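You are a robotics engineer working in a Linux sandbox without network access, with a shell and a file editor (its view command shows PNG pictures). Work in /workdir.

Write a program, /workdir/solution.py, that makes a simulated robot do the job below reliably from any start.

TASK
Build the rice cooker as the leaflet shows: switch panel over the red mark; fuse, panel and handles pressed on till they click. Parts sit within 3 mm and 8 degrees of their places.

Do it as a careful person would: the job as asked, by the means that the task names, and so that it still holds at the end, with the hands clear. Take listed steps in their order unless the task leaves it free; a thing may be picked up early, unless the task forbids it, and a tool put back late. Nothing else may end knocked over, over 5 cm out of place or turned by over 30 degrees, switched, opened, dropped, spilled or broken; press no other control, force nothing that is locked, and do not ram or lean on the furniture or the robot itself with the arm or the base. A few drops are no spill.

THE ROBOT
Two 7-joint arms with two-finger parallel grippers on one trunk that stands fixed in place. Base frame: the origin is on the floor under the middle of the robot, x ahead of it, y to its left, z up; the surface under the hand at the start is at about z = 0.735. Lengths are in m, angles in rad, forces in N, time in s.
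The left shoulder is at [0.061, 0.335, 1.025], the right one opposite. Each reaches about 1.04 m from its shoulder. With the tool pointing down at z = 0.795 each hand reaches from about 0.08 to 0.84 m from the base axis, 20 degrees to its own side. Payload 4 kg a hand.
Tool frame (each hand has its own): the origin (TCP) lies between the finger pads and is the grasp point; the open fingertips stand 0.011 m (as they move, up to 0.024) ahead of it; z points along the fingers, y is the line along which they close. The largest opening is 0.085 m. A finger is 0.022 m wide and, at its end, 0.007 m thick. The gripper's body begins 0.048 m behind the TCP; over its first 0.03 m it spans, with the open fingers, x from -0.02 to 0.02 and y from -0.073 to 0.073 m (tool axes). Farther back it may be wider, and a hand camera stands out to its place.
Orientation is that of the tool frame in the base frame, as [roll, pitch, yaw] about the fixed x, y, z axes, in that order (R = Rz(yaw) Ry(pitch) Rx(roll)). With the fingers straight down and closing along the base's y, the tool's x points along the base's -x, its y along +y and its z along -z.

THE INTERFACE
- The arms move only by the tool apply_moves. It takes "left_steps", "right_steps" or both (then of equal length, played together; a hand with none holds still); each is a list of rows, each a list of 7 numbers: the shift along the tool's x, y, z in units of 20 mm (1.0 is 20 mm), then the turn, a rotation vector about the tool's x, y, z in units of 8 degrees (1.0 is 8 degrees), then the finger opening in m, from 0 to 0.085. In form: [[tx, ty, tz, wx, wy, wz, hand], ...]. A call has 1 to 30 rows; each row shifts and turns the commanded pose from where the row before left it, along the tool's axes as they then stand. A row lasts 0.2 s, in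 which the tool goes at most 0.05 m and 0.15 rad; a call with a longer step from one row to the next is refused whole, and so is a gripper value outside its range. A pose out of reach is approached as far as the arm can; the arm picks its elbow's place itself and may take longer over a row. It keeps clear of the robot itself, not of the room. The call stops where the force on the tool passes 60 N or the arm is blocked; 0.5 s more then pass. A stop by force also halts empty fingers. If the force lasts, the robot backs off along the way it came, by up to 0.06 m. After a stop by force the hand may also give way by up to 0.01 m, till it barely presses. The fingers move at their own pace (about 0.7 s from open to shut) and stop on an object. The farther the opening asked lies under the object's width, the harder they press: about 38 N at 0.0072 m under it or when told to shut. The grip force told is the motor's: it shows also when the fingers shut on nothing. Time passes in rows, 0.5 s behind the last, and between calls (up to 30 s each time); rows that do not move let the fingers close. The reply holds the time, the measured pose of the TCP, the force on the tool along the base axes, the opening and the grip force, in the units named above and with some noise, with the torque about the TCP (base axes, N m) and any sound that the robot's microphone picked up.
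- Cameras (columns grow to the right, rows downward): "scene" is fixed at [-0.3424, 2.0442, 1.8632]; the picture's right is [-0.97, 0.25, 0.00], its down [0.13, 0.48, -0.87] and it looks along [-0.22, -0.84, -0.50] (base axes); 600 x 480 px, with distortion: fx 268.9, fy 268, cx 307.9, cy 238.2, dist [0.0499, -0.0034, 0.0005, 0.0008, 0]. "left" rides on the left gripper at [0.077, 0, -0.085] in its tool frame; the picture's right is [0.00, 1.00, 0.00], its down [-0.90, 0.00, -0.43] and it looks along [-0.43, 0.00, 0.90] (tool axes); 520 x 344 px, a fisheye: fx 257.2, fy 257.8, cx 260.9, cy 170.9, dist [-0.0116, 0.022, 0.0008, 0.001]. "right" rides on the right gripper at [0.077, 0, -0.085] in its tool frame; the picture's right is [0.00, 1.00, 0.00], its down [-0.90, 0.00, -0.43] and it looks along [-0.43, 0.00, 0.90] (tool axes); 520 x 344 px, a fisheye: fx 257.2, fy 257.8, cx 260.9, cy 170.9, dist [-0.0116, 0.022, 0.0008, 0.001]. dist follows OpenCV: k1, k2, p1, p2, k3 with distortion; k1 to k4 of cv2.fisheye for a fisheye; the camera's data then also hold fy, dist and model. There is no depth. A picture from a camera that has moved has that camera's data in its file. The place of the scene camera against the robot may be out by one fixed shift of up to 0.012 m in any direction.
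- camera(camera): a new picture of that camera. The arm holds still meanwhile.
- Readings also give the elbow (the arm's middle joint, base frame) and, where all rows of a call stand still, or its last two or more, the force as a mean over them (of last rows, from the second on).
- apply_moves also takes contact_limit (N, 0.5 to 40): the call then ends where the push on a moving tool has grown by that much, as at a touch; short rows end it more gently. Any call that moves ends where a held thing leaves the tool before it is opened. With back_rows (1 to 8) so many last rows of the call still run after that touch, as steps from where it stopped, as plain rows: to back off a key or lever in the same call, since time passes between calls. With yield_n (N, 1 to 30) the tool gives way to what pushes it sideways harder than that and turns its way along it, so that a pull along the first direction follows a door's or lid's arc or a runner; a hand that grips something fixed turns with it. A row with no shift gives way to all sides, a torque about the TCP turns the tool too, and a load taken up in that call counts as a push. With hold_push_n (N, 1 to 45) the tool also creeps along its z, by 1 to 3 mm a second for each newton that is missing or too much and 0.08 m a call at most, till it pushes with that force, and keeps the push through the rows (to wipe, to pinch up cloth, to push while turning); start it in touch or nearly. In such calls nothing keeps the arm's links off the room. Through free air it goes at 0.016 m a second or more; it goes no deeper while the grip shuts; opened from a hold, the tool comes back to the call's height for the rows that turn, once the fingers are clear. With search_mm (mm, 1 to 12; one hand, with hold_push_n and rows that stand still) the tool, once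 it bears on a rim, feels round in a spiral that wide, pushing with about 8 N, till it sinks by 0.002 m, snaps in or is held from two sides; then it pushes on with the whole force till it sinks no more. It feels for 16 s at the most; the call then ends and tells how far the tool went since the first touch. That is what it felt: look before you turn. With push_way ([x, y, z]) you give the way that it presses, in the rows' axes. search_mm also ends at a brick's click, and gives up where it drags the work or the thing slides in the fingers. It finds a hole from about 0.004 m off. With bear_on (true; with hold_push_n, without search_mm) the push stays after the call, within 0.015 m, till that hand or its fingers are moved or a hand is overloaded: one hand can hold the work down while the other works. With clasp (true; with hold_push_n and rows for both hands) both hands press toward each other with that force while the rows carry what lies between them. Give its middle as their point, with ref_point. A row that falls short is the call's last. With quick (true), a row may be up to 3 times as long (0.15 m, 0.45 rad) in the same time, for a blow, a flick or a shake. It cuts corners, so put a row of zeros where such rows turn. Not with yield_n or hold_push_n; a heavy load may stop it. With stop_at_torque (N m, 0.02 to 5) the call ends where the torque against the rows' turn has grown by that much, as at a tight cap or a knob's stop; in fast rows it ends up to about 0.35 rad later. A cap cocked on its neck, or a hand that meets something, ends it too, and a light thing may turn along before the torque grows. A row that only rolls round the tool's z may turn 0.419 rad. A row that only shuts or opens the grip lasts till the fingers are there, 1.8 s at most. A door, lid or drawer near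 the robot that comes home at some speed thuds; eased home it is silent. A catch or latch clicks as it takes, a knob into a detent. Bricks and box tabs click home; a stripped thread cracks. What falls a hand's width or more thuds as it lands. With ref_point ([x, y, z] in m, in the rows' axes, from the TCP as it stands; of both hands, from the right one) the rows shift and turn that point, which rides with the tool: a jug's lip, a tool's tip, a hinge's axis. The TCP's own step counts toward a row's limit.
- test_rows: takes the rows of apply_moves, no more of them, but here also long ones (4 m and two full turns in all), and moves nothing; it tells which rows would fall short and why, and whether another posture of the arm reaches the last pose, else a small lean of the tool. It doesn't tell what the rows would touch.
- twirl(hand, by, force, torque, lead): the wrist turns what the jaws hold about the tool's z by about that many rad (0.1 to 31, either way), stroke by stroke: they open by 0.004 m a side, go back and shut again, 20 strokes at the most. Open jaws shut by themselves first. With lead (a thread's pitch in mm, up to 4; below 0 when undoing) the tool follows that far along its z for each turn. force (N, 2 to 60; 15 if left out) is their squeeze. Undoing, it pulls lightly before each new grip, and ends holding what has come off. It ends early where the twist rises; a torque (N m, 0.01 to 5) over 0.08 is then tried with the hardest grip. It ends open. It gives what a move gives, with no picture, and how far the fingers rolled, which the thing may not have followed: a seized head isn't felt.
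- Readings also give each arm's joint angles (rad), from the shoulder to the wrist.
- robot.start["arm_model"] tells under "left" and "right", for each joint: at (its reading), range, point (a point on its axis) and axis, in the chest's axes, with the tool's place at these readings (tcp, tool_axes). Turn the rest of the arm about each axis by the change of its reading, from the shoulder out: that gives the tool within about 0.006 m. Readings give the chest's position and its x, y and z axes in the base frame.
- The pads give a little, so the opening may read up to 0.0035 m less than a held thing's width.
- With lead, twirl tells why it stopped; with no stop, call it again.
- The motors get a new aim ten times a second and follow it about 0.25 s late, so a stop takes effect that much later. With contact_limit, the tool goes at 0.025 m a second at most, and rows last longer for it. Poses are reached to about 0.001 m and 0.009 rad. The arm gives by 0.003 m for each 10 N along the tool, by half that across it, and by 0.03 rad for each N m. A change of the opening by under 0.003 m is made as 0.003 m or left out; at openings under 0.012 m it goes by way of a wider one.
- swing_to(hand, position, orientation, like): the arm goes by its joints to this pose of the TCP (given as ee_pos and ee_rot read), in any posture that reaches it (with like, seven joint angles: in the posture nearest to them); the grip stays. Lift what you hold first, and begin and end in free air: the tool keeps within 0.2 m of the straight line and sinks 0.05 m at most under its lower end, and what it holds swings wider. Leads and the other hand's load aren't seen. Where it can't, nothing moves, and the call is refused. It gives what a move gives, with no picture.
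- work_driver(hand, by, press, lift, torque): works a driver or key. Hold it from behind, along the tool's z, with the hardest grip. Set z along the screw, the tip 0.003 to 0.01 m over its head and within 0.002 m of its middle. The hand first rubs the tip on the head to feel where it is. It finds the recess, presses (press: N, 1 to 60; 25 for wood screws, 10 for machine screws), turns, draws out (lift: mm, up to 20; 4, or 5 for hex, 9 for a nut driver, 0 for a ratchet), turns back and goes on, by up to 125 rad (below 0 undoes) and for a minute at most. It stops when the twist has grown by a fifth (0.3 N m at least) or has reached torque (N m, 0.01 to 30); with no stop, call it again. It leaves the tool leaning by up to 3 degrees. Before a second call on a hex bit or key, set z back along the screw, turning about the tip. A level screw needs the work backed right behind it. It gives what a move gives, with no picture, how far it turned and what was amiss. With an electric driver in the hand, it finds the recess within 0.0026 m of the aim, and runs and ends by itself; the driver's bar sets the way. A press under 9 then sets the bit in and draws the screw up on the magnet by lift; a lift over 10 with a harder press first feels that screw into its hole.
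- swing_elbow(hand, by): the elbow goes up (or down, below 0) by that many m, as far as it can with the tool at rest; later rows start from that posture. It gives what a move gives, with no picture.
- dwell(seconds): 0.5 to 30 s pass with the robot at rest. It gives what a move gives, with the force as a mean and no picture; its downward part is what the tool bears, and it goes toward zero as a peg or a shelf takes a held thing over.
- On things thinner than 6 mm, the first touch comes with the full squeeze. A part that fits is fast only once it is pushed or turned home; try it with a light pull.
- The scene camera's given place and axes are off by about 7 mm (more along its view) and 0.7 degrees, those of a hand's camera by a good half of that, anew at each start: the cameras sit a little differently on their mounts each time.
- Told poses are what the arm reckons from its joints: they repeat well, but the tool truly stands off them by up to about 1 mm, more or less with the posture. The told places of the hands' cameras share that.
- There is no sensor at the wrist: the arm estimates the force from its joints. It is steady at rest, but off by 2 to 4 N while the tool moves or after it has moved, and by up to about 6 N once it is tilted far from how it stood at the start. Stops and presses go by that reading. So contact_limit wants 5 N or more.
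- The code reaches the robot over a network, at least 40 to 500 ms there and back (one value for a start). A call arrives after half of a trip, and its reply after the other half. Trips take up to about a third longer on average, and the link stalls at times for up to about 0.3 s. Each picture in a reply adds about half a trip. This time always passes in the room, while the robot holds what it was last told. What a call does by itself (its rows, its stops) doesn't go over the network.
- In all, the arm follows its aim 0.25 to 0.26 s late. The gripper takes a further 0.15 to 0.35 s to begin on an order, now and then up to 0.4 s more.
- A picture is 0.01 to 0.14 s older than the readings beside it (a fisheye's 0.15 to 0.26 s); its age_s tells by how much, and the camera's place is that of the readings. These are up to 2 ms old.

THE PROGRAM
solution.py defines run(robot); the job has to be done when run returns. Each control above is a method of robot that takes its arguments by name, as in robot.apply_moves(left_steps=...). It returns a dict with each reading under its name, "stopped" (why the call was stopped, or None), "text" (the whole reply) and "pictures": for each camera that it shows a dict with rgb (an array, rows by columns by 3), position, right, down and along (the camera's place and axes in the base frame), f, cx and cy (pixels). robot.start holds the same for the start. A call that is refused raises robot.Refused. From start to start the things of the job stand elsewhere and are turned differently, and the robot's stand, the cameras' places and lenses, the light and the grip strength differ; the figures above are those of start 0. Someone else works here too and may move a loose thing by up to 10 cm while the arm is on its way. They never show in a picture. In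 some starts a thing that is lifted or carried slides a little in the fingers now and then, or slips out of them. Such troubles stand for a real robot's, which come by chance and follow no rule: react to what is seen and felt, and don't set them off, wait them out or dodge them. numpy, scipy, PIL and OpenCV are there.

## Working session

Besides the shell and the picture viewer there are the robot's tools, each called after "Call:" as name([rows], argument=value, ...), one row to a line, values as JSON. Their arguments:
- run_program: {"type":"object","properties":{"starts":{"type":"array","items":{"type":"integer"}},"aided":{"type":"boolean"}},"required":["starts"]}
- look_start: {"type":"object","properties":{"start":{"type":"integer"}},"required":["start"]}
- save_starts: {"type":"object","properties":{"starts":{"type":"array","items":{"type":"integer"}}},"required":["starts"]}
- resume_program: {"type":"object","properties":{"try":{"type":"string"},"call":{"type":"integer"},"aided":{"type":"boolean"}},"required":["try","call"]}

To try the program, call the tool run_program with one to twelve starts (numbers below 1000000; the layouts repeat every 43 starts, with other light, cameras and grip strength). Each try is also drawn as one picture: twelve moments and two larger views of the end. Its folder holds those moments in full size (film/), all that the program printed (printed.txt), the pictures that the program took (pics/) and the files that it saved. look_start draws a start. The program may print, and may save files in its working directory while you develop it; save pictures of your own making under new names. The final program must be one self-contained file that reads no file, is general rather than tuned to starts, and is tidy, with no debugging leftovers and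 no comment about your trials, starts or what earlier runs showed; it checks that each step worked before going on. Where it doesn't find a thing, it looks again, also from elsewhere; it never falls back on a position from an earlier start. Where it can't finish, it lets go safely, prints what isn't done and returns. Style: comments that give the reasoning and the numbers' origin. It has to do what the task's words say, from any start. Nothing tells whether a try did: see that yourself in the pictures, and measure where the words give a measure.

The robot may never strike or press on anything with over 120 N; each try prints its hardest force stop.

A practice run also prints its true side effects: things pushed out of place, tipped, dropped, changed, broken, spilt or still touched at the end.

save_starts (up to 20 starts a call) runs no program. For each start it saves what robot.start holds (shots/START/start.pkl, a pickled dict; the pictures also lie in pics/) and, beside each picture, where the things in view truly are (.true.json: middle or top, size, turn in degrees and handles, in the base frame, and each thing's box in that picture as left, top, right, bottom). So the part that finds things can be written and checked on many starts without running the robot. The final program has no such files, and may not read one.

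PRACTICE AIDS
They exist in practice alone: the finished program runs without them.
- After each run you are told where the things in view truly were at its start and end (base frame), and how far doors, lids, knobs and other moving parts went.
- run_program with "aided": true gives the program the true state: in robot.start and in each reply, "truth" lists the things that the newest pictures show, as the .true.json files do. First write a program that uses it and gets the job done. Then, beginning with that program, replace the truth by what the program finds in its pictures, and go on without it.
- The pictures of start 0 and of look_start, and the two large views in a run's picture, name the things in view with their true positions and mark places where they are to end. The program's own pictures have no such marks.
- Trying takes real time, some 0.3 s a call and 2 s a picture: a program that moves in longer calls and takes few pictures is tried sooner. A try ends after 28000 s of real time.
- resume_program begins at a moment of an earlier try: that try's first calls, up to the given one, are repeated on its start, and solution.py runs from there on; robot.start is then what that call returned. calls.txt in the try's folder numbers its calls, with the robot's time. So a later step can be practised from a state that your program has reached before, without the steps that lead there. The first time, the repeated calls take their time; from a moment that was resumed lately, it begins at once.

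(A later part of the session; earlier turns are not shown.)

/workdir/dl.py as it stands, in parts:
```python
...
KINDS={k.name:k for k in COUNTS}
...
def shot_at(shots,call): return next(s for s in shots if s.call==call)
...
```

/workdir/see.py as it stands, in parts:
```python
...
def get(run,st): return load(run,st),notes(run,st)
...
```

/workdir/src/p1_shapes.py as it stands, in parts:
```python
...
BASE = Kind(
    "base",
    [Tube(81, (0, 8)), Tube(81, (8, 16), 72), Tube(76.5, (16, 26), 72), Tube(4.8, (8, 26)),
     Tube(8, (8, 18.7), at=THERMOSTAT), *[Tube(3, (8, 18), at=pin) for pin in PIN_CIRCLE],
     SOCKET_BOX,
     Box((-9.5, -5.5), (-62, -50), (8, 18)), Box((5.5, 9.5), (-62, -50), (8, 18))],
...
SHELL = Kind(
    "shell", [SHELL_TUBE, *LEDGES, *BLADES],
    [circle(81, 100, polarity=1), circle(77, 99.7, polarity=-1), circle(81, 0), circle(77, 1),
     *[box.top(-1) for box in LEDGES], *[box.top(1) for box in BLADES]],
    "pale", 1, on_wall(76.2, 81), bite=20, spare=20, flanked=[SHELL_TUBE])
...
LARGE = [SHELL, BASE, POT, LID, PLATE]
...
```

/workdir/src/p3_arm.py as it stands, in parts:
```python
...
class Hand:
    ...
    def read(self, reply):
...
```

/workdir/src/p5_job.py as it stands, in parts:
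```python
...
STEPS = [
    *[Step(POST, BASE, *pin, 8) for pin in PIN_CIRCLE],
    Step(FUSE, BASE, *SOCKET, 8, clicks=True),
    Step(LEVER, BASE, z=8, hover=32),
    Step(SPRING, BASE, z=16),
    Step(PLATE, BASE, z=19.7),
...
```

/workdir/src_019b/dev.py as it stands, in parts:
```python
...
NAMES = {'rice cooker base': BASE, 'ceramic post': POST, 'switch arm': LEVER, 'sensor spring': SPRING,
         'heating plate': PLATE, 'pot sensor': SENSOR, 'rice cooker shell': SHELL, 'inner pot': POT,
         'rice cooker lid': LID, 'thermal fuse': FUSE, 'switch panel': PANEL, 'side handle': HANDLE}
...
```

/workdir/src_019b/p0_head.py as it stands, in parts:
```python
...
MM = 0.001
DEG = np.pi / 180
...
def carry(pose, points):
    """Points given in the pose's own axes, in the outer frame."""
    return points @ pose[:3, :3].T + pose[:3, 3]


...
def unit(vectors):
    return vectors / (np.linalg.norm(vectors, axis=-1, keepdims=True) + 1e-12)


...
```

Call:
run_program(starts=[9,12,13,14,46,48,49,59], aided=true)

```text
start 9: the program ran to its end; ended at 1007 s after 632 calls; force stops 0; side effects: none; picture: runs/020_start9/film.png
truly, at the start (base frame, m): rice cooker base middle [0.614, -0.105, 0.748], turned -90.0 degrees; ceramic post middle [0.644, -0.235, 0.746], turned -75.0 degrees; ceramic post middle [0.364, 0.024, 0.746], turned 166.0 degrees; ceramic post middle [0.424, -0.09, 0.746], turned 111.0 degrees; switch arm middle [0.439, -0.153, 0.739], turned -116.0 degrees; sensor spring middle [0.714, -0.273, 0.741], turned -92.0 degrees; heating plate middle [0.442, 0.154, 0.745], turned 160.0 degrees; pot sensor middle [0.499, -0.051, 0.743], turned 8.0 degrees; rice cooker shell middle [0.694, 0.149, 0.785], turned -90.0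 degrees; inner pot middle [0.674, -0.395, 0.78], turned 176.0 degrees; rice cooker lid middle [0.362, -0.341, 0.756], turned 0.0 degrees; thermal fuse middle [0.446, -0.015, 0.741], turned 141.0 degrees; switch panel middle [0.739, -0.155, 0.743], turned -68.0 degrees; side handle middle [0.372, -0.063, 0.744], turned 48.0 degrees; side handle middle [0.548, -0.227, 0.744], turned 130.0 degrees; steel thumb nut middle [0.535, 0.313, 0.741], turned -90.0 degrees
truly, at the end (base frame, m): rice cooker base middle [0.615, -0.104, 0.748], turned -90.0 degrees; heating plate middle [0.616, -0.104, 0.764], turned 151.0 degrees; rice cooker shell middle [0.606, -0.104, 0.801], turned -89.0 degrees; inner pot middle [0.616, -0.103, 0.818], turned 178.0 degrees; rice cooker lid middle [0.615, -0.104, 0.877], turned 2.0 degrees; switch panel middle [0.523, -0.106, 0.787], turned -88.0 degrees; side handle middle [0.617, -0.198, 0.83], turned 92.0 degrees; motor end bell middle [0.525, 0.393, 0.754], turned 0.0 degrees; motor stator middle [0.525, 0.478, 0.753], turned 0.0 degrees; steel thumb nut middle [0.535, 0.313, 0.741], turned -90.0 degrees; front fan guard middle [0.7, 0.371, 0.754], turned 0.0 degrees; motor rotor middle [0.755, 0.508, 0.8], turned -90.0 degrees; guard cap middle [0.755, 0.581, 0.742], turned -90.0 degrees
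end 632 1007 left 0

start 12: the program ran to its end; ended at 1060 s after 581 calls; force stops 0; side effects: none; picture: runs/020_start12/film.png
truly, at the start (base frame, m): rice cooker base middle [0.592, -0.158, 0.748], turned -180.0 degrees; ceramic post middle [0.445, -0.195, 0.746], turned -64.0 degrees; ceramic post middle [0.608, 0.024, 0.746], turned 43.0 degrees; switch arm middle [0.609, -0.286, 0.739], turned -101.0 degrees; sensor spring middle [0.707, -0.076, 0.741], turned -131.0 degrees; heating plate middle [0.504, 0.144, 0.745], turned -57.0 degrees; rice cooker shell middle [0.741, 0.089, 0.785], turned -93.0 degrees; inner pot middle [0.765, -0.41, 0.78], turned -90.0 degrees; rice cooker lid middle [0.586, -0.444, 0.756], turned 96.0 degrees; thermal fuse middle [0.711, -0.259, 0.741], turned 17.0 degrees; switch panel middle [0.509, -0.29, 0.743], turned 104.0 degrees; side handle middle [0.55, 0.004, 0.744], turned 166.0 degrees; side handle middle [0.457, -0.097, 0.744], turned 97.0 degrees; steel thumb nut middle [0.53, 0.263, 0.741], turned -90.0 degrees; steel thumb nut middle [0.585, 0.263, 0.741], turned -90.0 degrees; motor end bell middle [0.575, 0.343, 0.754], turned 0.0 degrees
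truly, at the end (base frame, m): rice cooker base middle [0.592, -0.157, 0.748], turned -179.0 degrees; heating plate middle [0.592, -0.158, 0.764], turned -59.0 degrees; rice cooker shell middle [0.592, -0.149, 0.801], turned -180.0 degrees; inner pot middle [0.594, -0.158, 0.818], turned -89.0 degrees; rice cooker lid middle [0.593, -0.159, 0.877], turned 97.0 degrees; switch panel middle [0.592, -0.067, 0.787], turned -180.0 degrees; side handle middle [0.498, -0.159, 0.83], turned -180.0 degrees; motor end bell middle [0.575, 0.343, 0.754], turned 0.0 degrees; motor stator middle [0.575, 0.428, 0.753], turned 0.0 degrees; front fan guard middle [0.75, 0.321, 0.754], turned 0.0 degrees; motor rotor middle [0.805, 0.458, 0.8], turned -90.0 degrees; guard cap middle [0.805, 0.531, 0.742], turned -90.0 degrees
end 581 1060 left 0

start 13: the program ran to its end; ended at 1277 s after 672 calls; force stops 0; side effects: none; picture: runs/020_start13/film.png
truly, at the start (base frame, m): rice cooker base middle [0.652, -0.105, 0.748], turned -90.0 degrees; ceramic post middle [0.384, 0.031, 0.746], turned 150.0 degrees; ceramic post middle [0.538, -0.181, 0.746], turned -27.0 degrees; ceramic post middle [0.606, 0.006, 0.746], turned 176.0 degrees; switch arm middle [0.617, -0.332, 0.739], turned 41.0 degrees; sensor spring middle [0.766, -0.157, 0.741], turned 143.0 degrees; heating plate middle [0.568, 0.156, 0.745], turned -81.0 degrees; pot sensor middle [0.694, -0.235, 0.743], turned -88.0 degrees; rice cooker shell middle [0.742, 0.124, 0.785], turned -90.0 degrees; inner pot middle [0.761, -0.358, 0.78], turned -88.0 degrees; rice cooker lid middle [0.438, -0.372, 0.756], turned -155.0 degrees; switch panel middle [0.802, -0.058, 0.743], turned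 152.0 degrees; side handle middle [0.536, -0.015, 0.744], turned 169.0 degrees; side handle middle [0.444, 0.01, 0.744], turned -60.0 degrees; steel thumb nut middle [0.53, 0.313, 0.741], turned -90.0 degrees; steel thumb nut middle [0.585, 0.313, 0.741], turned -90.0 degrees
truly, at the end (base frame, m): rice cooker base middle [0.652, -0.105, 0.748], turned -90.0 degrees; switch arm middle [0.624, -0.104, 0.747], turned -90.0 degrees; heating plate middle [0.653, -0.104, 0.764], turned -89.0 degrees; pot sensor middle [0.654, -0.105, 0.771], turned -86.0 degrees; rice cooker shell middle [0.645, -0.104, 0.801], turned -89.0 degrees; inner pot middle [0.655, -0.105, 0.818], turned -87.0 degrees; rice cooker lid middle [0.656, -0.105, 0.877], turned -151.0 degrees; switch panel middle [0.562, -0.105, 0.787], turned -89.0 degrees; side handle middle [0.655, -0.199, 0.83], turned 90.0 degrees; side handle middle [0.653, -0.01, 0.83], turned -89.0 degrees; motor end bell middle [0.575, 0.393, 0.754], turned 0.0 degrees; motor stator middle [0.575, 0.478, 0.753], turned 0.0 degrees; front fan guard middle [0.75, 0.371, 0.754], turned 0.0 degrees; motor rotor middle [0.805, 0.508, 0.8], turned -90.0 degrees; guard cap middle [0.805, 0.581, 0.742], turned -90.0 degrees
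end 672 1277 left 0

start 14: the program ran to its end; ended at 999 s after 576 calls; force stops 0; side effects: none; picture: runs/020_start14/film.png
truly, at the start (base frame, m): rice cooker base middle [0.614, -0.205, 0.748], turned -90.0 degrees; ceramic post middle [0.498, -0.085, 0.746], turned 113.0 degrees; ceramic post middle [0.554, -0.322, 0.746], turned 152.0 degrees; ceramic post middle [0.501, -0.038, 0.746], turned -69.0 degrees; switch arm middle [0.482, -0.226, 0.739], turned 0.0 degrees; sensor spring middle [0.502, -0.141, 0.741], turned -49.0 degrees; heating plate middle [0.444, 0.093, 0.745], turned -3.0 degrees; pot sensor middle [0.658, -0.334, 0.743], turned 120.0 degrees; rice cooker shell middle [0.673, 0.048, 0.785], turned -93.0 degrees; inner pot middle [0.715, -0.46, 0.78], turned -90.0 degrees; rice cooker lid middle [0.535, -0.441, 0.756], turned -86.0 degrees; thermal fuse middle [0.757, -0.209, 0.741], turned -174.0 degrees; switch panel middle [0.409, -0.266, 0.743], turned -20.0 degrees; side handle middle [0.39, -0.179, 0.744], turned -18.0 degrees; side handle middle [0.383, -0.396, 0.744], turned 21.0 degrees; steel thumb nut middle [0.535, 0.213, 0.741], turned -90.0 degrees
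truly, at the end (base frame, m): rice cooker base middle [0.614, -0.204, 0.748], turned -90.0 degrees; rice cooker shell middle [0.605, -0.205, 0.801], turned -89.0 degrees; inner pot middle [0.614, -0.206, 0.818], turned -89.0 degrees; rice cooker lid middle [0.614, -0.206, 0.877], turned -85.0 degrees; switch panel middle [0.522, -0.206, 0.787], turned -89.0 degrees; side handle middle [0.612, -0.11, 0.83], turned -89.0 degrees; side handle middle [0.615, -0.299, 0.83], turned 91.0 degrees; motor end bell middle [0.525, 0.293, 0.754], turned 0.0 degrees; motor stator middle [0.525, 0.378, 0.753], turned 0.0 degrees; steel thumb nut middle [0.535, 0.213, 0.741], turned -90.0 degrees; front fan guard middle [0.7, 0.271, 0.754], turned 0.0 degrees; motor rotor middle [0.755, 0.408, 0.8], turned -90.0 degrees; guard cap middle [0.755, 0.481, 0.742], turned -90.0 degrees
end 576 999 left 0

start 46: the program ran to its end; ended at 966 s after 583 calls; force stops 0; side effects: none; picture: runs/020_start46/film.png
truly, at the start (base frame, m): rice cooker base middle [0.605, -0.081, 0.748], turned -96.0 degrees; ceramic post middle [0.447, -0.1, 0.746], turned 25.0 degrees; ceramic post middle [0.332, -0.259, 0.746], turned 54.0 degrees; ceramic post middle [0.48, -0.181, 0.746], turned 170.0 degrees; switch arm middle [0.358, -0.116, 0.739], turned -62.0 degrees; sensor spring middle [0.683, -0.25, 0.741], turned 24.0 degrees; heating plate middle [0.341, 0.12, 0.745], turned 111.0 degrees; pot sensor middle [0.433, -0.219, 0.743], turned 137.0 degrees; rice cooker shell middle [0.685, 0.155, 0.785], turned -82.0 degrees; inner pot middle [0.711, -0.359, 0.78], turned -89.0 degrees; rice cooker lid middle [0.528, -0.36, 0.756], turned -90.0 degrees;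 thermal fuse middle [0.732, -0.108, 0.741], turned -44.0 degrees; switch panel middle [0.658, -0.202, 0.763], turned 2.0 degrees; side handle middle [0.733, -0.179, 0.744], turned -162.0 degrees; side handle middle [0.547, -0.218, 0.744], turned -99.0 degrees; steel thumb nut middle [0.48, 0.313, 0.741], turned -90.0 degrees
truly, at the end (base frame, m): rice cooker base middle [0.604, -0.08, 0.748], turned -96.0 degrees; switch arm middle [0.576, -0.078, 0.747], turned -96.0 degrees; heating plate middle [0.604, -0.081, 0.764], turned 144.0 degrees; pot sensor middle [0.604, -0.08, 0.771], turned 125.0 degrees; rice cooker shell middle [0.594, -0.079, 0.801], turned -96.0 degrees; inner pot middle [0.603, -0.08, 0.818], turned -80.0 degrees; rice cooker lid middle [0.605, -0.081, 0.877], turned -96.0 degrees; switch panel middle [0.512, -0.071, 0.787], turned -95.0 degrees; side handle middle [0.612, 0.014, 0.83], turned 84.0 degrees; side handle middle [0.594, -0.174, 0.83], turned -96.0 degrees; motor end bell middle [0.525, 0.393, 0.754], turned 0.0 degrees; motor stator middle [0.525, 0.478, 0.753], turned 0.0 degrees; steel thumb nut middle [0.48, 0.313, 0.741], turned -90.0 degrees; steel thumb nut middle [0.535, 0.313, 0.741], turned -90.0 degrees; front fan guard middle [0.7, 0.371, 0.754], turned 0.0 degrees; motor rotor middle [0.755, 0.508, 0.8], turned -90.0 degrees
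end 583 966 left 0

start 48: the program ran to its end; ended at 1192 s after 603 calls; force stops 0; side effects: none; picture: runs/020_start48/film.png
truly, at the start (base frame, m): rice cooker base middle [0.605, -0.098, 0.748], turned -90.0 degrees; ceramic post middle [0.44, -0.114, 0.746], turned 84.0 degrees; ceramic post middle [0.575, -0.228, 0.746], turned 152.0 degrees; ceramic post middle [0.45, 0.055, 0.746], turned 47.0 degrees; switch arm middle [0.364, -0.139, 0.739], turned 25.0 degrees; sensor spring middle [0.724, -0.014, 0.741], turned -44.0 degrees; heating plate middle [0.445, 0.185, 0.745], turned -67.0 degrees; rice cooker shell middle [0.693, 0.14, 0.785], turned -91.0 degrees; inner pot middle [0.708, -0.368, 0.78], turned -91.0 degrees; rice cooker lid middle [0.354, -0.349, 0.756], turned 92.0 degrees; thermal fuse middle [0.536, 0.035, 0.741], turned 4.0 degrees; switch panel middle [0.72, -0.236, 0.743], turned 137.0 degrees; side handle middle [0.435, -0.018, 0.744], turned 13.0 degrees; side handle middle [0.508, -0.222, 0.744], turned -63.0 degrees; steel thumb nut middle [0.48, 0.313, 0.741], turned -90.0 degrees; steel thumb nut middle [0.535, 0.313, 0.741], turned -90.0 degrees
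truly, at the end (base frame, m): rice cooker base middle [0.605, -0.099, 0.748], turned -90.0 degrees; switch arm middle [0.577, -0.099, 0.747], turned -90.0 degrees; heating plate middle [0.606, -0.099, 0.764], turned -90.0 degrees; pot sensor middle [0.605, -0.099, 0.771], turned -17.0 degrees; rice cooker shell middle [0.597, -0.099, 0.801], turned -89.0 degrees; inner pot middle [0.607, -0.099, 0.818], turned -91.0 degrees; rice cooker lid middle [0.607, -0.1, 0.877], turned 93.0 degrees; switch panel middle [0.515, -0.101, 0.787], turned -90.0 degrees; side handle middle [0.605, -0.004, 0.83], turned 91.0 degrees; side handle middle [0.608, -0.193, 0.83], turned -89.0 degrees; motor end bell middle [0.525, 0.393, 0.754], turned 0.0 degrees; motor stator middle [0.525, 0.478, 0.753], turned 0.0 degrees; steel thumb nut middle [0.535, 0.313, 0.741], turned -90.0 degrees; front fan guard middle [0.7, 0.371, 0.754], turned 0.0 degrees; motor rotor middle [0.755, 0.508, 0.8], turned -90.0 degrees; guard cap middle [0.755, 0.581, 0.742], turned -90.0 degrees
end 603 1192 left 0

start 49: the program ran to its end; ended at 1010 s after 573 calls; force stops 0; side effects: none; picture: runs/020_start49/film.png
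truly, at the start (base frame, m): rice cooker base middle [0.614, -0.105, 0.748], turned -90.0 degrees; ceramic post middle [0.508, -0.083, 0.746], turned 165.0 degrees; ceramic post middle [0.388, -0.126, 0.746], turned -87.0 degrees; ceramic post middle [0.734, -0.249, 0.746], turned 50.0 degrees; switch arm middle [0.477, -0.192, 0.739], turned -114.0 degrees; sensor spring middle [0.408, -0.022, 0.741], turned -162.0 degrees; heating plate middle [0.474, 0.191, 0.745], turned 12.0 degrees; pot sensor middle [0.746, -0.088, 0.743], turned 18.0 degrees; rice cooker shell middle [0.679, 0.161, 0.785], turned -86.0 degrees; inner pot middle [0.687, -0.376, 0.78], turned -97.0 degrees; rice cooker lid middle [0.427, -0.351, 0.756], turned 137.0 degrees; thermal fuse middle [0.615, 0.018, 0.741], turned 176.0 degrees; switch panel middle [0.681, -0.244, 0.743], turned 167.0 degrees; side handle middle [0.458, 0.05, 0.744], turned 78.0 degrees; side handle middle [0.603, -0.24, 0.744], turned 120.0 degrees; steel thumb nut middle [0.48, 0.313, 0.741], turned -90.0 degrees
truly, at the end (base frame, m): rice cooker base middle [0.615, -0.105, 0.748], turned -90.0 degrees; heating plate middle [0.616, -0.105, 0.764], turned 29.0 degrees; pot sensor middle [0.616, -0.104, 0.771], turned 20.0 degrees; rice cooker shell middle [0.607, -0.105, 0.801], turned -91.0 degrees; inner pot middle [0.617, -0.106, 0.818], turned -98.0 degrees; rice cooker lid middle [0.616, -0.105, 0.877], turned 136.0 degrees; switch panel middle [0.525, -0.104, 0.787], turned -91.0 degrees; side handle middle [0.618, -0.011, 0.83], turned 89.0 degrees; motor end bell middle [0.525, 0.393, 0.754], turned 0.0 degrees; motor stator middle [0.525, 0.478, 0.753], turned 0.0 degrees; front fan guard middle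 [0.7, 0.371, 0.754], turned 0.0 degrees; motor rotor middle [0.755, 0.508, 0.8], turned -90.0 degrees; guard cap middle [0.755, 0.581, 0.742], turned -90.0 degrees
end 573 1010 left 0

start 59: the program ran to its end; ended at 1097 s after 606 calls; force stops 0; side effects: none; picture: runs/020_start59/film.png
truly, at the start (base frame, m): rice cooker base middle [0.626, -0.11, 0.748], turned -110.0 degrees; ceramic post middle [0.465, 0.028, 0.746], turned -145.0 degrees; ceramic post middle [0.355, -0.145, 0.746], turned 2.0 degrees; ceramic post middle [0.438, -0.008, 0.746], turned 123.0 degrees; switch arm middle [0.491, -0.207, 0.739], turned -4.0 degrees; sensor spring middle [0.524, -0.274, 0.741], turned -144.0 degrees; heating plate middle [0.433, 0.155, 0.745], turned 141.0 degrees; pot sensor middle [0.766, -0.181, 0.743], turned 26.0 degrees; rice cooker shell middle [0.688, 0.123, 0.785], turned -93.0 degrees; inner pot middle [0.715, -0.36, 0.78], turned -90.0 degrees; rice cooker lid middle [0.534, -0.388, 0.756], turned 96.0 degrees; thermal fuse middle [0.748, -0.252, 0.741], turned 4.0 degrees; switch panel middle [0.417, -0.303, 0.743], turned 165.0 degrees; side handle middle [0.415, -0.163, 0.744], turned -160.0 degrees; side handle middle [0.384, -0.222, 0.744], turned 112.0 degrees; steel thumb nut middle [0.535, 0.313, 0.741], turned -90.0 degrees
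truly, at the end (base frame, m): rice cooker base middle [0.626, -0.11, 0.748], turned -110.0 degrees; heating plate middle [0.628, -0.11, 0.764], turned 130.0 degrees; pot sensor middle [0.628, -0.11, 0.771], turned 21.0 degrees; rice cooker shell middle [0.618, -0.107, 0.801], turned -109.0 degrees; inner pot middle [0.629, -0.109, 0.818], turned -80.0 degrees; rice cooker lid middle [0.629, -0.11, 0.877], turned 92.0 degrees; switch panel middle [0.541, -0.08, 0.787], turned -110.0 degrees; side handle middle [0.596, -0.199, 0.83], turned -110.0 degrees; side handle middle [0.659, -0.021, 0.83], turned 71.0 degrees; motor end bell middle [0.525, 0.393, 0.754], turned 0.0 degrees; motor stator middle [0.525, 0.478, 0.753], turned 0.0 degrees; steel thumb nut middle [0.48, 0.313, 0.741], turned -90.0 degrees; steel thumb nut middle [0.535, 0.313, 0.741], turned -90.0 degrees; front fan guard middle [0.7, 0.371, 0.754], turned 0.0 degrees; motor rotor middle [0.755, 0.508, 0.8], turned -90.0 degrees; guard cap middle [0.755, 0.581, 0.742], turned -90.0 degrees
end 606 1097 left 0
```

```bash
cd /workdir; python f.py 20 | grep -v "load post\|load fuse\|load handle\|load sensor\|load panel\|load arm\|load spring" | cut -c1-150 | awk '/^\[/{h=$0;next}{if(h){print h;h=""};print}' | head -190
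```

```text
===== 020_start12
[47] t=110 ceramic post SEAT right w15 [ 737. -148.  746.] h60 l7 -> [ 628. -138.  743.] h61 l7
  lower 7.5 True
  slide 0
  lower 8.0 True
  lower 9.7 True
  lower 8.9 True
  trial [0.  0.9]
[316] t=572 side handle SEAT right w46 [457. -99. 743.] h97 l7 -> [ 496. -161.  821.] h-179 l7
  lower 8.0 True
  slide 1
  lower 7.3 True
  trial [-0.9  0. ]
[435] t=775 switch panel SEAT left w46 [409. -21. 763.] h-150 l7 -> [592. -67. 759.] h-89 l7
  centre shell [-0.4  0.6] 0.0
[478] t=851 inner pot SEAT right w8 [ 764. -410.  780.] h15 l25 -> [ 593. -159.  780.] h15 l25
  lower -3.3 False
  centre inner pot [-1.2  2.3] 0.0
  centre inner pot [-1.  2.] 0.0
  centre inner pot [-0.3  0. ] 1.5
[551] t=1003 lid SEAT right w30 [ 586. -444.  756.] h-0 l0 -> [ 594. -158.  856.] h0 l0
The rice cooker is built.
===== 020_start13
[23] t=53 ceramic post SEAT right w15 [605.   5. 746.] h90 l0 -> [ 694. -105.  743.] h90 l0
  [30] loose post 0.00/63 d[-1.1  1.   0. ] r[0. 0. 0.] | t-e [28.7 49.1  0. ] tilt 0
the ceramic post is not where it was; looking again
  search ceramic post [(np.float64(0.92), 632, 54, 746), (np.float64(0.44), 730, 249, 743), (np.float64(0.4), 454, -2, 743), (np.float64(0.35), 392, 1
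  found ceramic post 0.92 [632.  54. 746.] [0. 0. 1.]
[135] t=268 switch panel down left w56 [801. -59. 743.] h-27 l28 -> [ 451. -153.  743.] h3 l28
  lower 10.0 True
[188] t=372 thermal fuse down left w26 [411. 116. 741.] h-163 l40 -> [410. 115. 735.] h-120 l50
    [203] apply_moves stopped in row 16 (left hand): the held thing left the tool; the commanded pose is now the measured one {'open': (0.0148, 0.0847
the thermal fuse has slipped out of the fingers; looking again
  search thermal fuse [(np.float64(0.92), 364, 90, 741), (np.float64(0.73), 366, 89, 743), (np.float64(0.72), 674, -143, 751), (np.float64(0.45), 379,
  found thermal fuse 0.92 [364.  90. 741.] [0. 1. 0.]
[357] t=684 pot sensor SEAT right w25 [ 694. -235.  743.] h-30 l0 -> [ 653. -105.  768.] h-30 l0
  faces False z agree 1.0 y agree 1.0
[512] t=960 switch panel SEAT right w46 [409. -24. 763.] h-30 l7 -> [ 561. -108.  759.] h1 l7
  centre shell [-1.   0.5] 0.0
  centre shell [-0.9  0.2] 0.0
[569] t=1056 inner pot SEAT right w8 [ 761. -357.  780.] h30 l25 -> [ 655. -104.  780.] h31 l25
  lower -2.8 False
  centre inner pot [-1.6  0.6] 0.0
  centre inner pot [-1.5  0.2] 0.0
  centre inner pot [-0.9  0.2] 1.1
[640] t=1203 lid SEAT right w30 [ 439. -371.  756.] h0 l0 -> [ 655. -104.  856.] h1 l0
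  [670] seat lid 0.93/145 d[ 2.  -0.1  0. ] r[0. 0. 0.] | t-e [-0.6 -0.8  0. ] tilt 0
The rice cooker is built.
===== 020_start14
[23] t=45 ceramic post SEAT right w15 [ 554. -322.  746.] h90 l0 -> [ 657. -203.  743.] h90 l0
  [41] host base 0.77/228 d[ 0.3 -2.5  0. ] r[ 0.   0.  -0.2] | t-e [-1.4  0.9  0. ] tilt 0
[256] t=426 pot sensor SEAT right w25 [ 658. -334.  743.] h75 l0 -> [ 615. -204.  768.] h75 l0
  [264] loose sensor 0.00/84 d[  4.7 -20.6   0. ] r[0. 0. 0.] | t-e [45.5  0.9  0. ] tilt 0
the pot sensor is not where it was; looking again
   still pot sensor [  0.01 425.  ]
  search pot sensor [(np.float64(0.81), 708, -354, 743), (np.float64(0.61), 610, -203, 771)]
  found pot sensor 0.81 [ 708. -354.  743.] [0. 0. 1.]
[340] t=570 side handle SEAT right w46 [ 382. -396.  743.] h21 l14 -> [ 614. -300.  821.] h90 l14
  [362] host shell 0.79/19 d[0.1 1.  0. ] r[0.  0.  0.1] | t-e [-0.1 -0.1  0. ] tilt 0
[370] t=623 side handle SEAT right w46 [ 389. -179.  743.] h162 l7 -> [ 614. -110.  821.] h90 l7
  [391] host shell 0.42/102 d[-0.7 -1.2  0. ] r[0.  0.  0.2] | t-e [0.5 3.5 0. ] tilt 0
[444] t=738 switch panel SEAT left w46 [360. -10. 763.] h59 l14 -> [ 522. -209.  759.] h0 l14
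  [453] host shell 0.74/129 d[1.1 4.2 0. ] r[0. 0. 0.] | t-e [-0.6 -0.7  0. ] tilt 0
  [488] host shell 0.52/310 d[-1.7 -1.3  0. ] r[0.  0.  0.9] | t-e [0.7 0.9 0. ] tilt 0
  centre shell [0.3 0.8] 0.0
[489] t=819 inner pot SEAT right w8 [ 715. -458.  780.] h15 l25 -> [ 614. -206.  780.] h16 l25
  [506] load pot 0.85/186 d[-0.2  3.   2.9] r[-2.8 -0.3  0. ] | t-e [-1.1 -0.3 -0.9] tilt 3
  lower -2.3 False
  centre inner pot [ 1.2 -0.2] 0.0
  centre inner pot [ 0.8 -0.1] 0.0
[546] t=942 lid SEAT right w30 [ 537. -441.  756.] h-0 l0 -> [ 614. -206.  856.] h1 l0
  [574] seat lid 0.75/145 d[-1.9 -0.9  0. ] r[0. 0. 0.] | t-e [2.6 0.7 0. ] tilt 0
The rice cooker is built.
===== 020_start46
[110] t=202 thermal fuse down right w16 [ 730. -108.  741.] h136 l7 -> [426.   1. 741.] h136 l7
  check fuse 0.29/73 (6)
[136] t=241 thermal fuse down left w26 [421.  -6. 741.] h-135 l55 -> [420.  -5. 735.] h-120 l35
  [158] loose fuse 0.83/76 d[-1.  -1.3  0. ] r[0.  0.  4.9] | t-e [1.  0.3 0. ] tilt 0
[160] t=280 thermal fuse SEAT right w12 [419.  -6. 743.] h155 l0 -> [ 624. -119.  743.] h85 l0
  [168] loose fuse 0.92/83 d[-0.   1.8  0. ] r[ 0.   0.  -5.1] | t-e [ 1.  -1.5  0. ] tilt 0
  lower 5.2 True
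  slide 0
  lower 5.6 True
  lower 5.6 True
  lower 5.5 True
  trial [0.  0.9]
[202] t=347 switch arm SEAT left w9 [ 383. -103.  739.] h28 l0 -> [605. -79. 743.] h-5 l0
  lower 15.6 True
  slide 0
  lower 16.8 True
  lower 16.9 True
  lower 17.1 True
  trial [0.  0.9]
[273] t=462 heating plate SEAT right w52 [340. 119. 744.] h-69 l0 -> [604. -80. 755.] h-35 l0
    [287] apply_moves stopped in row 6 (right hand): the held thing left the tool; the commanded pose is now the measured one {'open': (0.0848, 0.0436
the heating plate has slipped out of the fingers; looking again
  search inner pot [(np.float64(0.56), 711, -357, 780)]
  search heating plate [(np.float64(0.91), 452, 20, 744), (np.float64(0.33), 605, -78, 764)]
  found heating plate 0.91 [452.  20. 744.] [0. 0. 1.]
  search inner pot [(np.float64(0.77), 711, -357, 780)]
  found inner pot 0.77 [ 711. -357.  780.] [0. 0. 1.]
[467] t=759 switch panel SEAT right w46 [ 658. -203.  763.] h91 l14 -> [512. -72. 759.] h-5 l14
  centre shell [ 0.2 -0. ] 0.0
[513] t=832 inner pot SEAT right w8 [ 711. -357.  780.] h30 l25 -> [603. -80. 780.] h40 l25
  lower -3.2 False
  centre inner pot [0.6 0.3] 0.0
[551] t=904 lid SEAT right w30 [ 529. -359.  756.] h-0 l0 -> [603. -79. 856.] h-6 l0
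The rice cooker is built.
===== 020_start48
[126] t=244 thermal fuse SEAT right w12 [520.  50. 743.] h61 l0 -> [ 627. -137.  743.] h90 l0
  lower 5.0 True
  slide 0
  lower 5.7 True
  lower 5.7 True
  lower 5.6 True
  trial [0.  0.9]
[245] t=463 pot sensor SEAT left w25 [ 745. -147.  743.] h-30 l28 -> [606. -99. 768.] h-0 l28
  lower 4.6 True
  slide 1
  lower 3.8 True
  trial [0. 0.]
[287] t=576 shell SEAT left w5 [703. 139. 785.] h-91 l0 -> [ 606. -100.  751.] h-91 l0
  [299] load shell 0.87/301 d[ 0.5 -0.4  2.5] r[0.5 0.1 0.6] | t-e [ 1.8 -0.3 -1.6] tilt 1
[429] t=836 switch panel SEAT left w46 [362. -10. 763.] h-120 l7 -> [ 514. -102.  759.] h0 l7
  lower 12.5 True
  slide 1
  lower 12.2 True
  lower 12.3 True
  lower 12.8 True
  trial [0.  0.9]
  push 27 True
  centre shell [-0.2  0.6] 0.0
[492] t=951 inner pot SEAT right w8 [ 707. -368.  780.] h45 l25 -> [ 607. -101.  780.] h46 l25
  lower -2.6 False
  centre inner pot [-0.4  1. ] 0.0
  centre inner pot [-0.4  1. ] 0.0
  centre inner pot [-0.2  0.4] 0.8
[571] t=1122 lid SEAT right w30 [ 355. -350.  756.] h-0 l7 -> [607. -99. 856.] h1 l7
The rice cooker is built.
===== 020_start49
[129] t=232 thermal fuse down right w26 [ 361. -110.  741.] h86 l50 -> [ 360. -110.  735.] h150 l40
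  [153] loose fuse 0.68/82 d[-1.4  0.4  0. ] r[0.  0.  6.3] | t-e [0.4 0.6 0. ] tilt 0
[155] t=279 thermal fuse SEAT right w12 [ 359. -110.  743.] h66 l7 -> [ 637. -143.  743.] h90 l7
  [162] loose fuse 0.88/83 d[0.3 0.5 0. ] r[ 0.   0.  -4.6] | t-e [0.2 0.  0. ] tilt 0
[255] t=447 pot sensor SEAT right w25 [746. -88. 743.] h15 l7 -> [ 616. -105.  768.] h15 l7
  lower 3.8 True
[396] t=677 switch panel down right w46 [359.  -9. 743.] h137 l40 -> [360. -10. 735.] h120 l50
  [418] loose panel 0.67/120 d[0.7 1.3 0. ] r[  0.    0.  -10.2] | t-e [-0.7 -0.3  0. ] tilt 0
[419] t=712 switch panel SEAT right w46 [361.  -9. 763.] h-70 l7 -> [ 522. -105.  759.] h-0 l7
  [436] loose panel 0.82/100 d[-0.9 -0.5  0. ] r[ 0.   0.  10.6] | t-e [0.2 0.2 0. ] tilt 0
  centre shell [-1.   0.1] 0.0
[461] t=778 inner pot SEAT right w8 [ 687. -376.  780.] h30 l25 -> [ 617. -105.  780.] h30 l25
  [478] load pot 0.74/194 d[0.1 4.7 4.2] r[-4.2 -0.   0. ] | t-e [-0.1 -0.5 -0.3] tilt 4
  lower 7.4 False
  slide 0
  lower -2.6 False
  trial [0. 0.]
  centre inner pot [-1.6  1.2] 0.0
  centre inner pot [-1.1  1.1] 0.0
  centre inner pot [-0.2  0.4] 1.1
[542] t=944 lid SEAT right w30 [ 427. -351.  756.] h-15 l7 -> [ 618. -106.  856.] h-16 l7
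The rice cooker is built.
===== 020_start59
[72] t=151 ceramic post SEAT left w15 [ 355. -145.  746.] h-75 l7 -> [ 594. -137.  743.] h-65 l7
  lower 7.7 True
  slide 1
  lower 8.8 True
  lower 9.6 True
  lower 9.1 True
  lower 7.2 True
  trial [0.9 0. ]
[150] t=279 thermal fuse down right w26 [360.  -4. 741.] h124 l45 -> [360.  -5. 735.] h120 l45
  [157] loose fuse 0.88/81 d[0.  1.2 0. ] r[-0.  0. -5.] | t-e [ 0.2 -1.1  0. ] tilt 90
[274] t=491 pot sensor SEAT right w25 [ 766. -182.  743.] h15 l7 -> [ 626. -111.  768.] h10 l7
  lower 4.5 True
  slide 0
  lower 5.0 True
  lower 5.1 True
  lower 4.4 True
  trial [0.  0.9]
  faces False z agree 1.0 y agree 1.0
[328] t=583 shell SEAT left w5 [698. 122. 785.] h-93 l0 -> [ 627. -110.  751.] h-110 l0
  [352] seat shell 0.86/326 d[-0.2 -1.8  0. ] r[ 0.   0.  -0.1] | t-e [0.1 0.9 0. ] tilt 0
[413] t=726 switch panel down right w46 [ 417. -302.  743.] h75 l40 -> [360. -25. 735.] h120 l50
  [438] loose panel 0.73/103 d[0.5 1.8 0. ] r[ 0.   0.  -9.1] | t-e [ 0.5 -0.8  0. ] tilt 0
[439] t=766 switch panel SEAT right w46 [360. -23. 763.] h-69 l7 -> [539. -82. 759.] h-19 l7
  [457] loose panel 0.72/98 d[-0.8 -0.8  0. ] r[0. 0. 9.] | t-e [1.3 0.  0. ] tilt 0
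  centre shell [0.2 0.1] 0.0
[481] t=832 inner pot SEAT right w8 [ 714. -360.  780.] h30 l25 -> [ 627. -111.  780.] h26 l25
the fingers did not close on the inner pot; looking again
```

```bash
cd /workdir && python f.py 20:59 20:9 | grep -v "load post\|load fuse\|load handle\|load sensor\|load panel\|load arm\|load spring" | cut -c1-150 | awk '/^\[/{h=$0;next}{if(h){print h;h=""};print}' | sed -n '27,80p'; cat > t32.py <<'EOF'
# y bias of small loads, yaw bias of base and shell
from see import *
import sys,collections
run=int(sys.argv[1]);Yb=collections.defaultdict(list);Yaw=collections.defaultdict(list)
for d in sorted(glob.glob(f'runs/{run:03d}_start*')):
    st=int(d.split('start')[1]);(L,shots),N=get(run,st);row=collections.defaultdict(list)
    for n in N:
        s=shot_at(shots,n[0]);k=KINDS[n[2]]
        if n[1]=='load' and n[8][1]>30 and n[8][0]>.4:
            dy=(carry(n[3],k.middle)-carry(n[4],k.middle))@s.tool[:3,1]/MM
            if k not in LARGE: Yb[n[2]].append(dy);row[s.side].append(dy)
        if k in(BASE,SHELL):
            t=[t for t in s.truth if NAMES.get(t['name']) is k]
            if t: Yaw[n[2],n[1]].append((np.arctan2(n[3][1,0],n[3][0,0])/DEG-t[0]['yaw']+180)%360-180)
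    print(st,{k:(len(v),round(np.mean(v),2),round(np.std(v),2)) for k,v in row.items()})
for D in(Yb,Yaw):
  for k,v in D.items(): print(k,len(v),round(np.mean(v),2),round(np.median(v),2),round(np.std(v),2))
EOF
python t32.py 20 | sed 's/np.float64//g'
```

```text
[481] t=832 inner pot SEAT right w8 [ 714. -360.  780.] h30 l25 -> [ 627. -111.  780.] h26 l25
the fingers did not close on the inner pot; looking again
   still inner pot [  0.04 588.  ]
  search inner pot [(np.float64(0.82), 760, -385, 780), (np.float64(0.25), 631, -108, 819)]
  found inner pot 0.82 [ 760. -385.  780.] [0. 0. 1.]
  centre shell [0.2 0.1] 0.0
[524] t=916 inner pot SEAT right w8 [ 760. -385.  780.] h30 l25 -> [ 627. -111.  780.] h41 l25
  [540] load pot 0.81/194 d[-0.6  4.9  5.1] r[-4.3 -0.  -0. ] | t-e [-0.  -1.4 -0.5] tilt 4
  lower 7.9 False
  slide 0
  lower 7.1 False
  trial [-0.9  0. ]
  centre inner pot [-0.7  0.1] 0.0
[574] t=1029 lid SEAT right w30 [ 534. -387.  756.] h-0 l0 -> [ 627. -110.  856.] h-5 l0
The rice cooker is built.
===== 020_start9
[103] t=178 thermal fuse down left w26 [446. -15. 741.] h-129 l45 -> [420.  15. 735.] h-120 l45
  [125] loose fuse 0.47/70 d[0.1 1.5 0. ] r[ 0.   0.  -2.7] | t-e [ 0.9 -1.5  0. ] tilt 0
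the thermal fuse is not where it was; looking again
[147] t=247 thermal fuse SEAT right w12 [420.  15. 743.] h148 l0 -> [ 636. -142.  743.] h91 l0
  lower 5.6 True
  slide 0
  lower 5.2 True
  lower 5.7 True
  lower 5.9 True
  trial [0.  0.9]
[302] t=483 shell SEAT left w5 [701. 150. 785.] h-90 l0 -> [ 616. -104.  751.] h-89 l0
  [314] load shell 0.87/297 d[-1.5 -0.4  3. ] r[ 0.5 -0.2  0.6] | t-e [-0.4  1.7 -2.5] tilt 1
  [319] host base 0.89/270 d[-2.7  1.5  0. ] r[0.  0.  0.2] | t-e [ 1.9 -1.3  0. ] tilt 0
[441] t=699 switch panel down left w46 [400.  -4. 743.] h-157 l35 -> [380.  -5. 735.] h-150 l55
  [466] loose panel 0.98/98 d[-3.8 -0.6  0. ] r[ 0.   0.  -0.4] | t-e [1.8 0.6 0. ] tilt 0
[467] t=736 switch panel SEAT left w46 [376.  -6. 763.] h30 l7 -> [ 522. -104.  759.] h1 l7
  centre shell [ 0.4 -0.9] 0.0
  centre shell [ 0.5 -0.6] 0.0
[530] t=832 inner pot SEAT right w8 [ 673. -395.  780.] h30 l25 -> [ 615. -104.  780.] h32 l25
  lower -2.4 False
  centre inner pot [ 1.1 -0.6] 0.0
  centre inner pot [ 1.  -0.7] 0.0
  centre inner pot [0. 0.] 0.8
[601] t=944 lid SEAT right w30 [ 362. -340.  756.] h-0 l7 -> [ 616. -103.  856.] h2 l7
The rice cooker is built.
12 {'right': (26, (-0.07), (0.2)), 'left': (4, (-0.08), (0.23))}
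13 {'right': (26, (-0.03), (0.22)), 'left': (1, (0.13), (0.0))}
14 {'right': (12, (0.22), (0.38)), 'left': (3, (0.16), (0.15))}
46 {'right': (18, (-0.07), (0.22)), 'left': (7, (-0.31), (0.33))}
48 {'right': (19, (-0.14), (0.28)), 'left': (10, (-0.15), (0.32))}
49 {'right': (21, (-0.05), (0.29)), 'left': (6, (-0.15), (0.32))}
59 {'right': (25, (-0.06), (0.19)), 'left': (1, (0.04), (0.0))}
9 {'right': (17, (-0.02), (0.16)), 'left': (11, (0.34), (0.2))}
ceramic post 46 -0.09 -0.05 0.32
thermal fuse 47 -0.11 -0.13 0.29
switch arm 17 -0.06 -0.04 0.11
sensor spring 15 -0.02 0.0 0.18
pot sensor 16 -0.01 -0.04 0.08
side handle 32 0.05 -0.02 0.27
switch panel 34 0.06 0.07 0.31
('base', 'host') 144 0.2 0.19 0.41
('shell', 'loose') 8 -0.12 -0.07 0.37
('shell', 'load') 16 0.18 0.2 0.29
('shell', 'seat') 8 -0.02 0.01 0.35
('shell', 'host') 133 0.14 0.16 0.42
```

```bash
cd /workdir && cat > t33.py <<'EOF'
# told lateral place at each touch of an insertion, relative to the hover pose of the look (tool axes, levelled)
from see import *
import sys
for a in sys.argv[1:]:
  run,st=map(int,a.split(':'));(L,shots),N=get(run,st)
  txt=open(glob.glob(f'runs/{run:03d}_start{st}')[0]+'/dev.txt').read()
  hosts=[n for n in N if n[1]=='host' and any(m[0]==n[0] and m[1]=='load' for m in N)]
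  for n in hosts:
    c=n[0];s=shot_at(shots,c);side=s.side;load_=[m for m in N if m[0]==c and m[1]=='load'][0]
    def P(i): return np.array(L[i][2][side+'_ee_pos'])
    x=unit(s.tool[:3,0]*(1,1,0));y=np.cross(x,Z)*np.sign(np.cross(x,Z)@s.tool[:3,1])
    # goal of the hand: nearest seat
    k=KINDS[load_[2]];host=n[3];held=load_[4]
    if k in LARGE: held=load_[3]
    seat=min((host@stp.seat for stp in STEPS if stp.kind is k),key=lambda p:np.linalg.norm((p@np.r_[k.middle,1])[:2]-carry(held,k.middle)[:2]))
    goal=s.tool[:3,3]+carry(seat,k.middle)-carry(held,k.middle)
    out=[];i=c+1
    while i<len(L) and L[i][0]=='apply_moves' and 'hold_push_n' not in L[i][1]:
        if 'contact_limit' in L[i][1]:
            b=(P(i-1)-goal)/MM;e=(P(i)-goal)/MM
            out.append(f"({b@x:.1f},{b@y:.1f})>({e@x:.1f},{e@y:.1f},{e[2]:.0f})")
        i+=1
    if len(out)>1: print(st,c,side[0],k.name[-6:],' '.join(out))
EOF
python t33.py 20:9 20:12 20:46 20:48 20:59
```

```text
9 171 r l fuse (0.3,-0.0)>(0.2,0.1,5) (-0.9,-0.1)>(-0.3,-0.3,6) (-0.0,-1.1)>(0.2,-0.5,6) (0.0,1.6)>(0.3,0.5,2)
9 319 l shell (0.4,-0.8)>(-0.4,-0.1,4) (-0.4,-0.1)>(-0.5,0.4,-1)
9 551 r er pot (0.8,0.3)>(0.6,0.6,58) (0.6,0.6)>(-0.2,1.6,24) (-0.2,1.6)>(0.9,2.0,3)
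9 623 r lid (0.2,0.2)>(1.3,-0.0,7) (1.3,-0.0)>(0.9,0.1,-0)
12 70 r c post (-0.1,-0.2)>(-0.0,0.0,8) (-1.9,0.4)>(-1.6,0.1,10) (-0.4,-1.2)>(-0.4,-0.5,9) (-0.2,0.3)>(-0.4,1.4,1)
12 308 l shell (-0.1,-0.4)>(0.3,-0.1,3) (0.3,-0.1)>(-0.0,-0.1,-1)
12 344 r handle (-0.4,-0.1)>(0.1,-0.7,7) (-0.2,0.3)>(0.3,-0.1,2)
12 500 r er pot (0.5,-0.1)>(-0.2,-0.6,57) (-0.2,-0.6)>(-0.4,-1.4,24) (-0.4,-1.4)>(-0.3,-2.0,2)
12 572 r lid (-0.2,-0.3)>(0.4,-0.8,9) (0.4,-0.8)>(-0.2,-0.6,0)
46 184 r l fuse (-0.2,0.2)>(-0.2,-0.1,6) (-1.2,-0.1)>(-0.7,-0.3,6) (0.4,-0.9)>(0.0,-0.6,5) (0.1,0.6)>(-0.2,0.4,2)
46 227 l ch arm (-0.1,-0.2)>(0.1,0.6,17) (-1.0,0.4)>(-0.2,0.8,17) (-0.4,-0.5)>(0.1,0.1,17) (0.0,1.5)>(0.3,1.1,1)
46 396 l shell (0.1,-0.2)>(-0.2,0.1,4) (-0.2,0.1)>(-0.6,0.2,-0)
46 535 r er pot (0.3,0.5)>(-0.0,0.1,58) (-0.0,0.1)>(-0.4,0.1,24) (-0.4,0.1)>(0.1,0.1,2)
46 574 r lid (-0.5,-0.4)>(0.2,-0.5,8) (0.2,-0.5)>(-0.6,-0.2,0)
48 149 r l fuse (0.0,-0.5)>(0.0,-0.6,6) (-1.1,-0.4)>(-0.3,-0.3,6) (0.4,-0.3)>(0.3,-0.3,6) (0.1,0.9)>(-0.1,0.0,2)
48 304 l shell (-0.4,-0.1)>(0.1,-0.0,3) (0.1,-0.0)>(-0.1,-0.0,-1)
48 466 l  panel (-0.1,-0.0)>(0.0,0.1,12) (-0.3,-0.7)>(-0.2,-0.0,12) (0.0,-0.9)>(-0.2,-0.7,13) (-0.0,0.8)>(0.4,0.6,2)
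48 516 r er pot (-0.7,0.4)>(-0.4,0.0,58) (-0.4,0.0)>(-0.7,0.9,24) (-0.7,0.9)>(-0.4,0.9,3)
48 594 r lid (0.9,0.1)>(1.0,0.2,9) (1.0,0.2)>(1.0,0.1,-0)
59 97 l c post (-0.4,0.2)>(-0.5,0.3,9) (-1.0,0.4)>(-0.9,0.2,10) (-0.7,-0.9)>(-0.5,-0.4,9) (0.1,1.2)>(0.6,0.6,7) (0.4,0.0)>(0.6,0.2,1)
59 298 r sensor (-0.3,-0.8)>(-0.8,-0.1,10) (-1.4,0.6)>(-1.1,0.5,10) (-0.9,-0.5)>(-0.5,-0.0,9) (-0.2,0.7)>(0.2,0.9,4)
59 345 l shell (0.1,0.3)>(-0.9,0.8,3) (-0.9,0.8)>(-0.7,0.8,0)
59 545 r er pot (0.3,0.8)>(0.0,0.1,60) (0.0,0.1)>(-0.2,-0.1,29) (-0.2,-0.1)>(0.6,-0.5,9)
59 554 r er pot (0.8,0.0)>(0.6,-0.5,61) (0.6,-0.5)>(0.8,-0.9,30) (0.8,-0.9)>(0.5,-1.8,9) (0.4,-0.1)>(-0.5,-0.0,5)
59 597 r lid (-0.2,0.1)>(-0.5,0.4,9) (-0.5,0.4)>(-0.6,0.2,-0)
```

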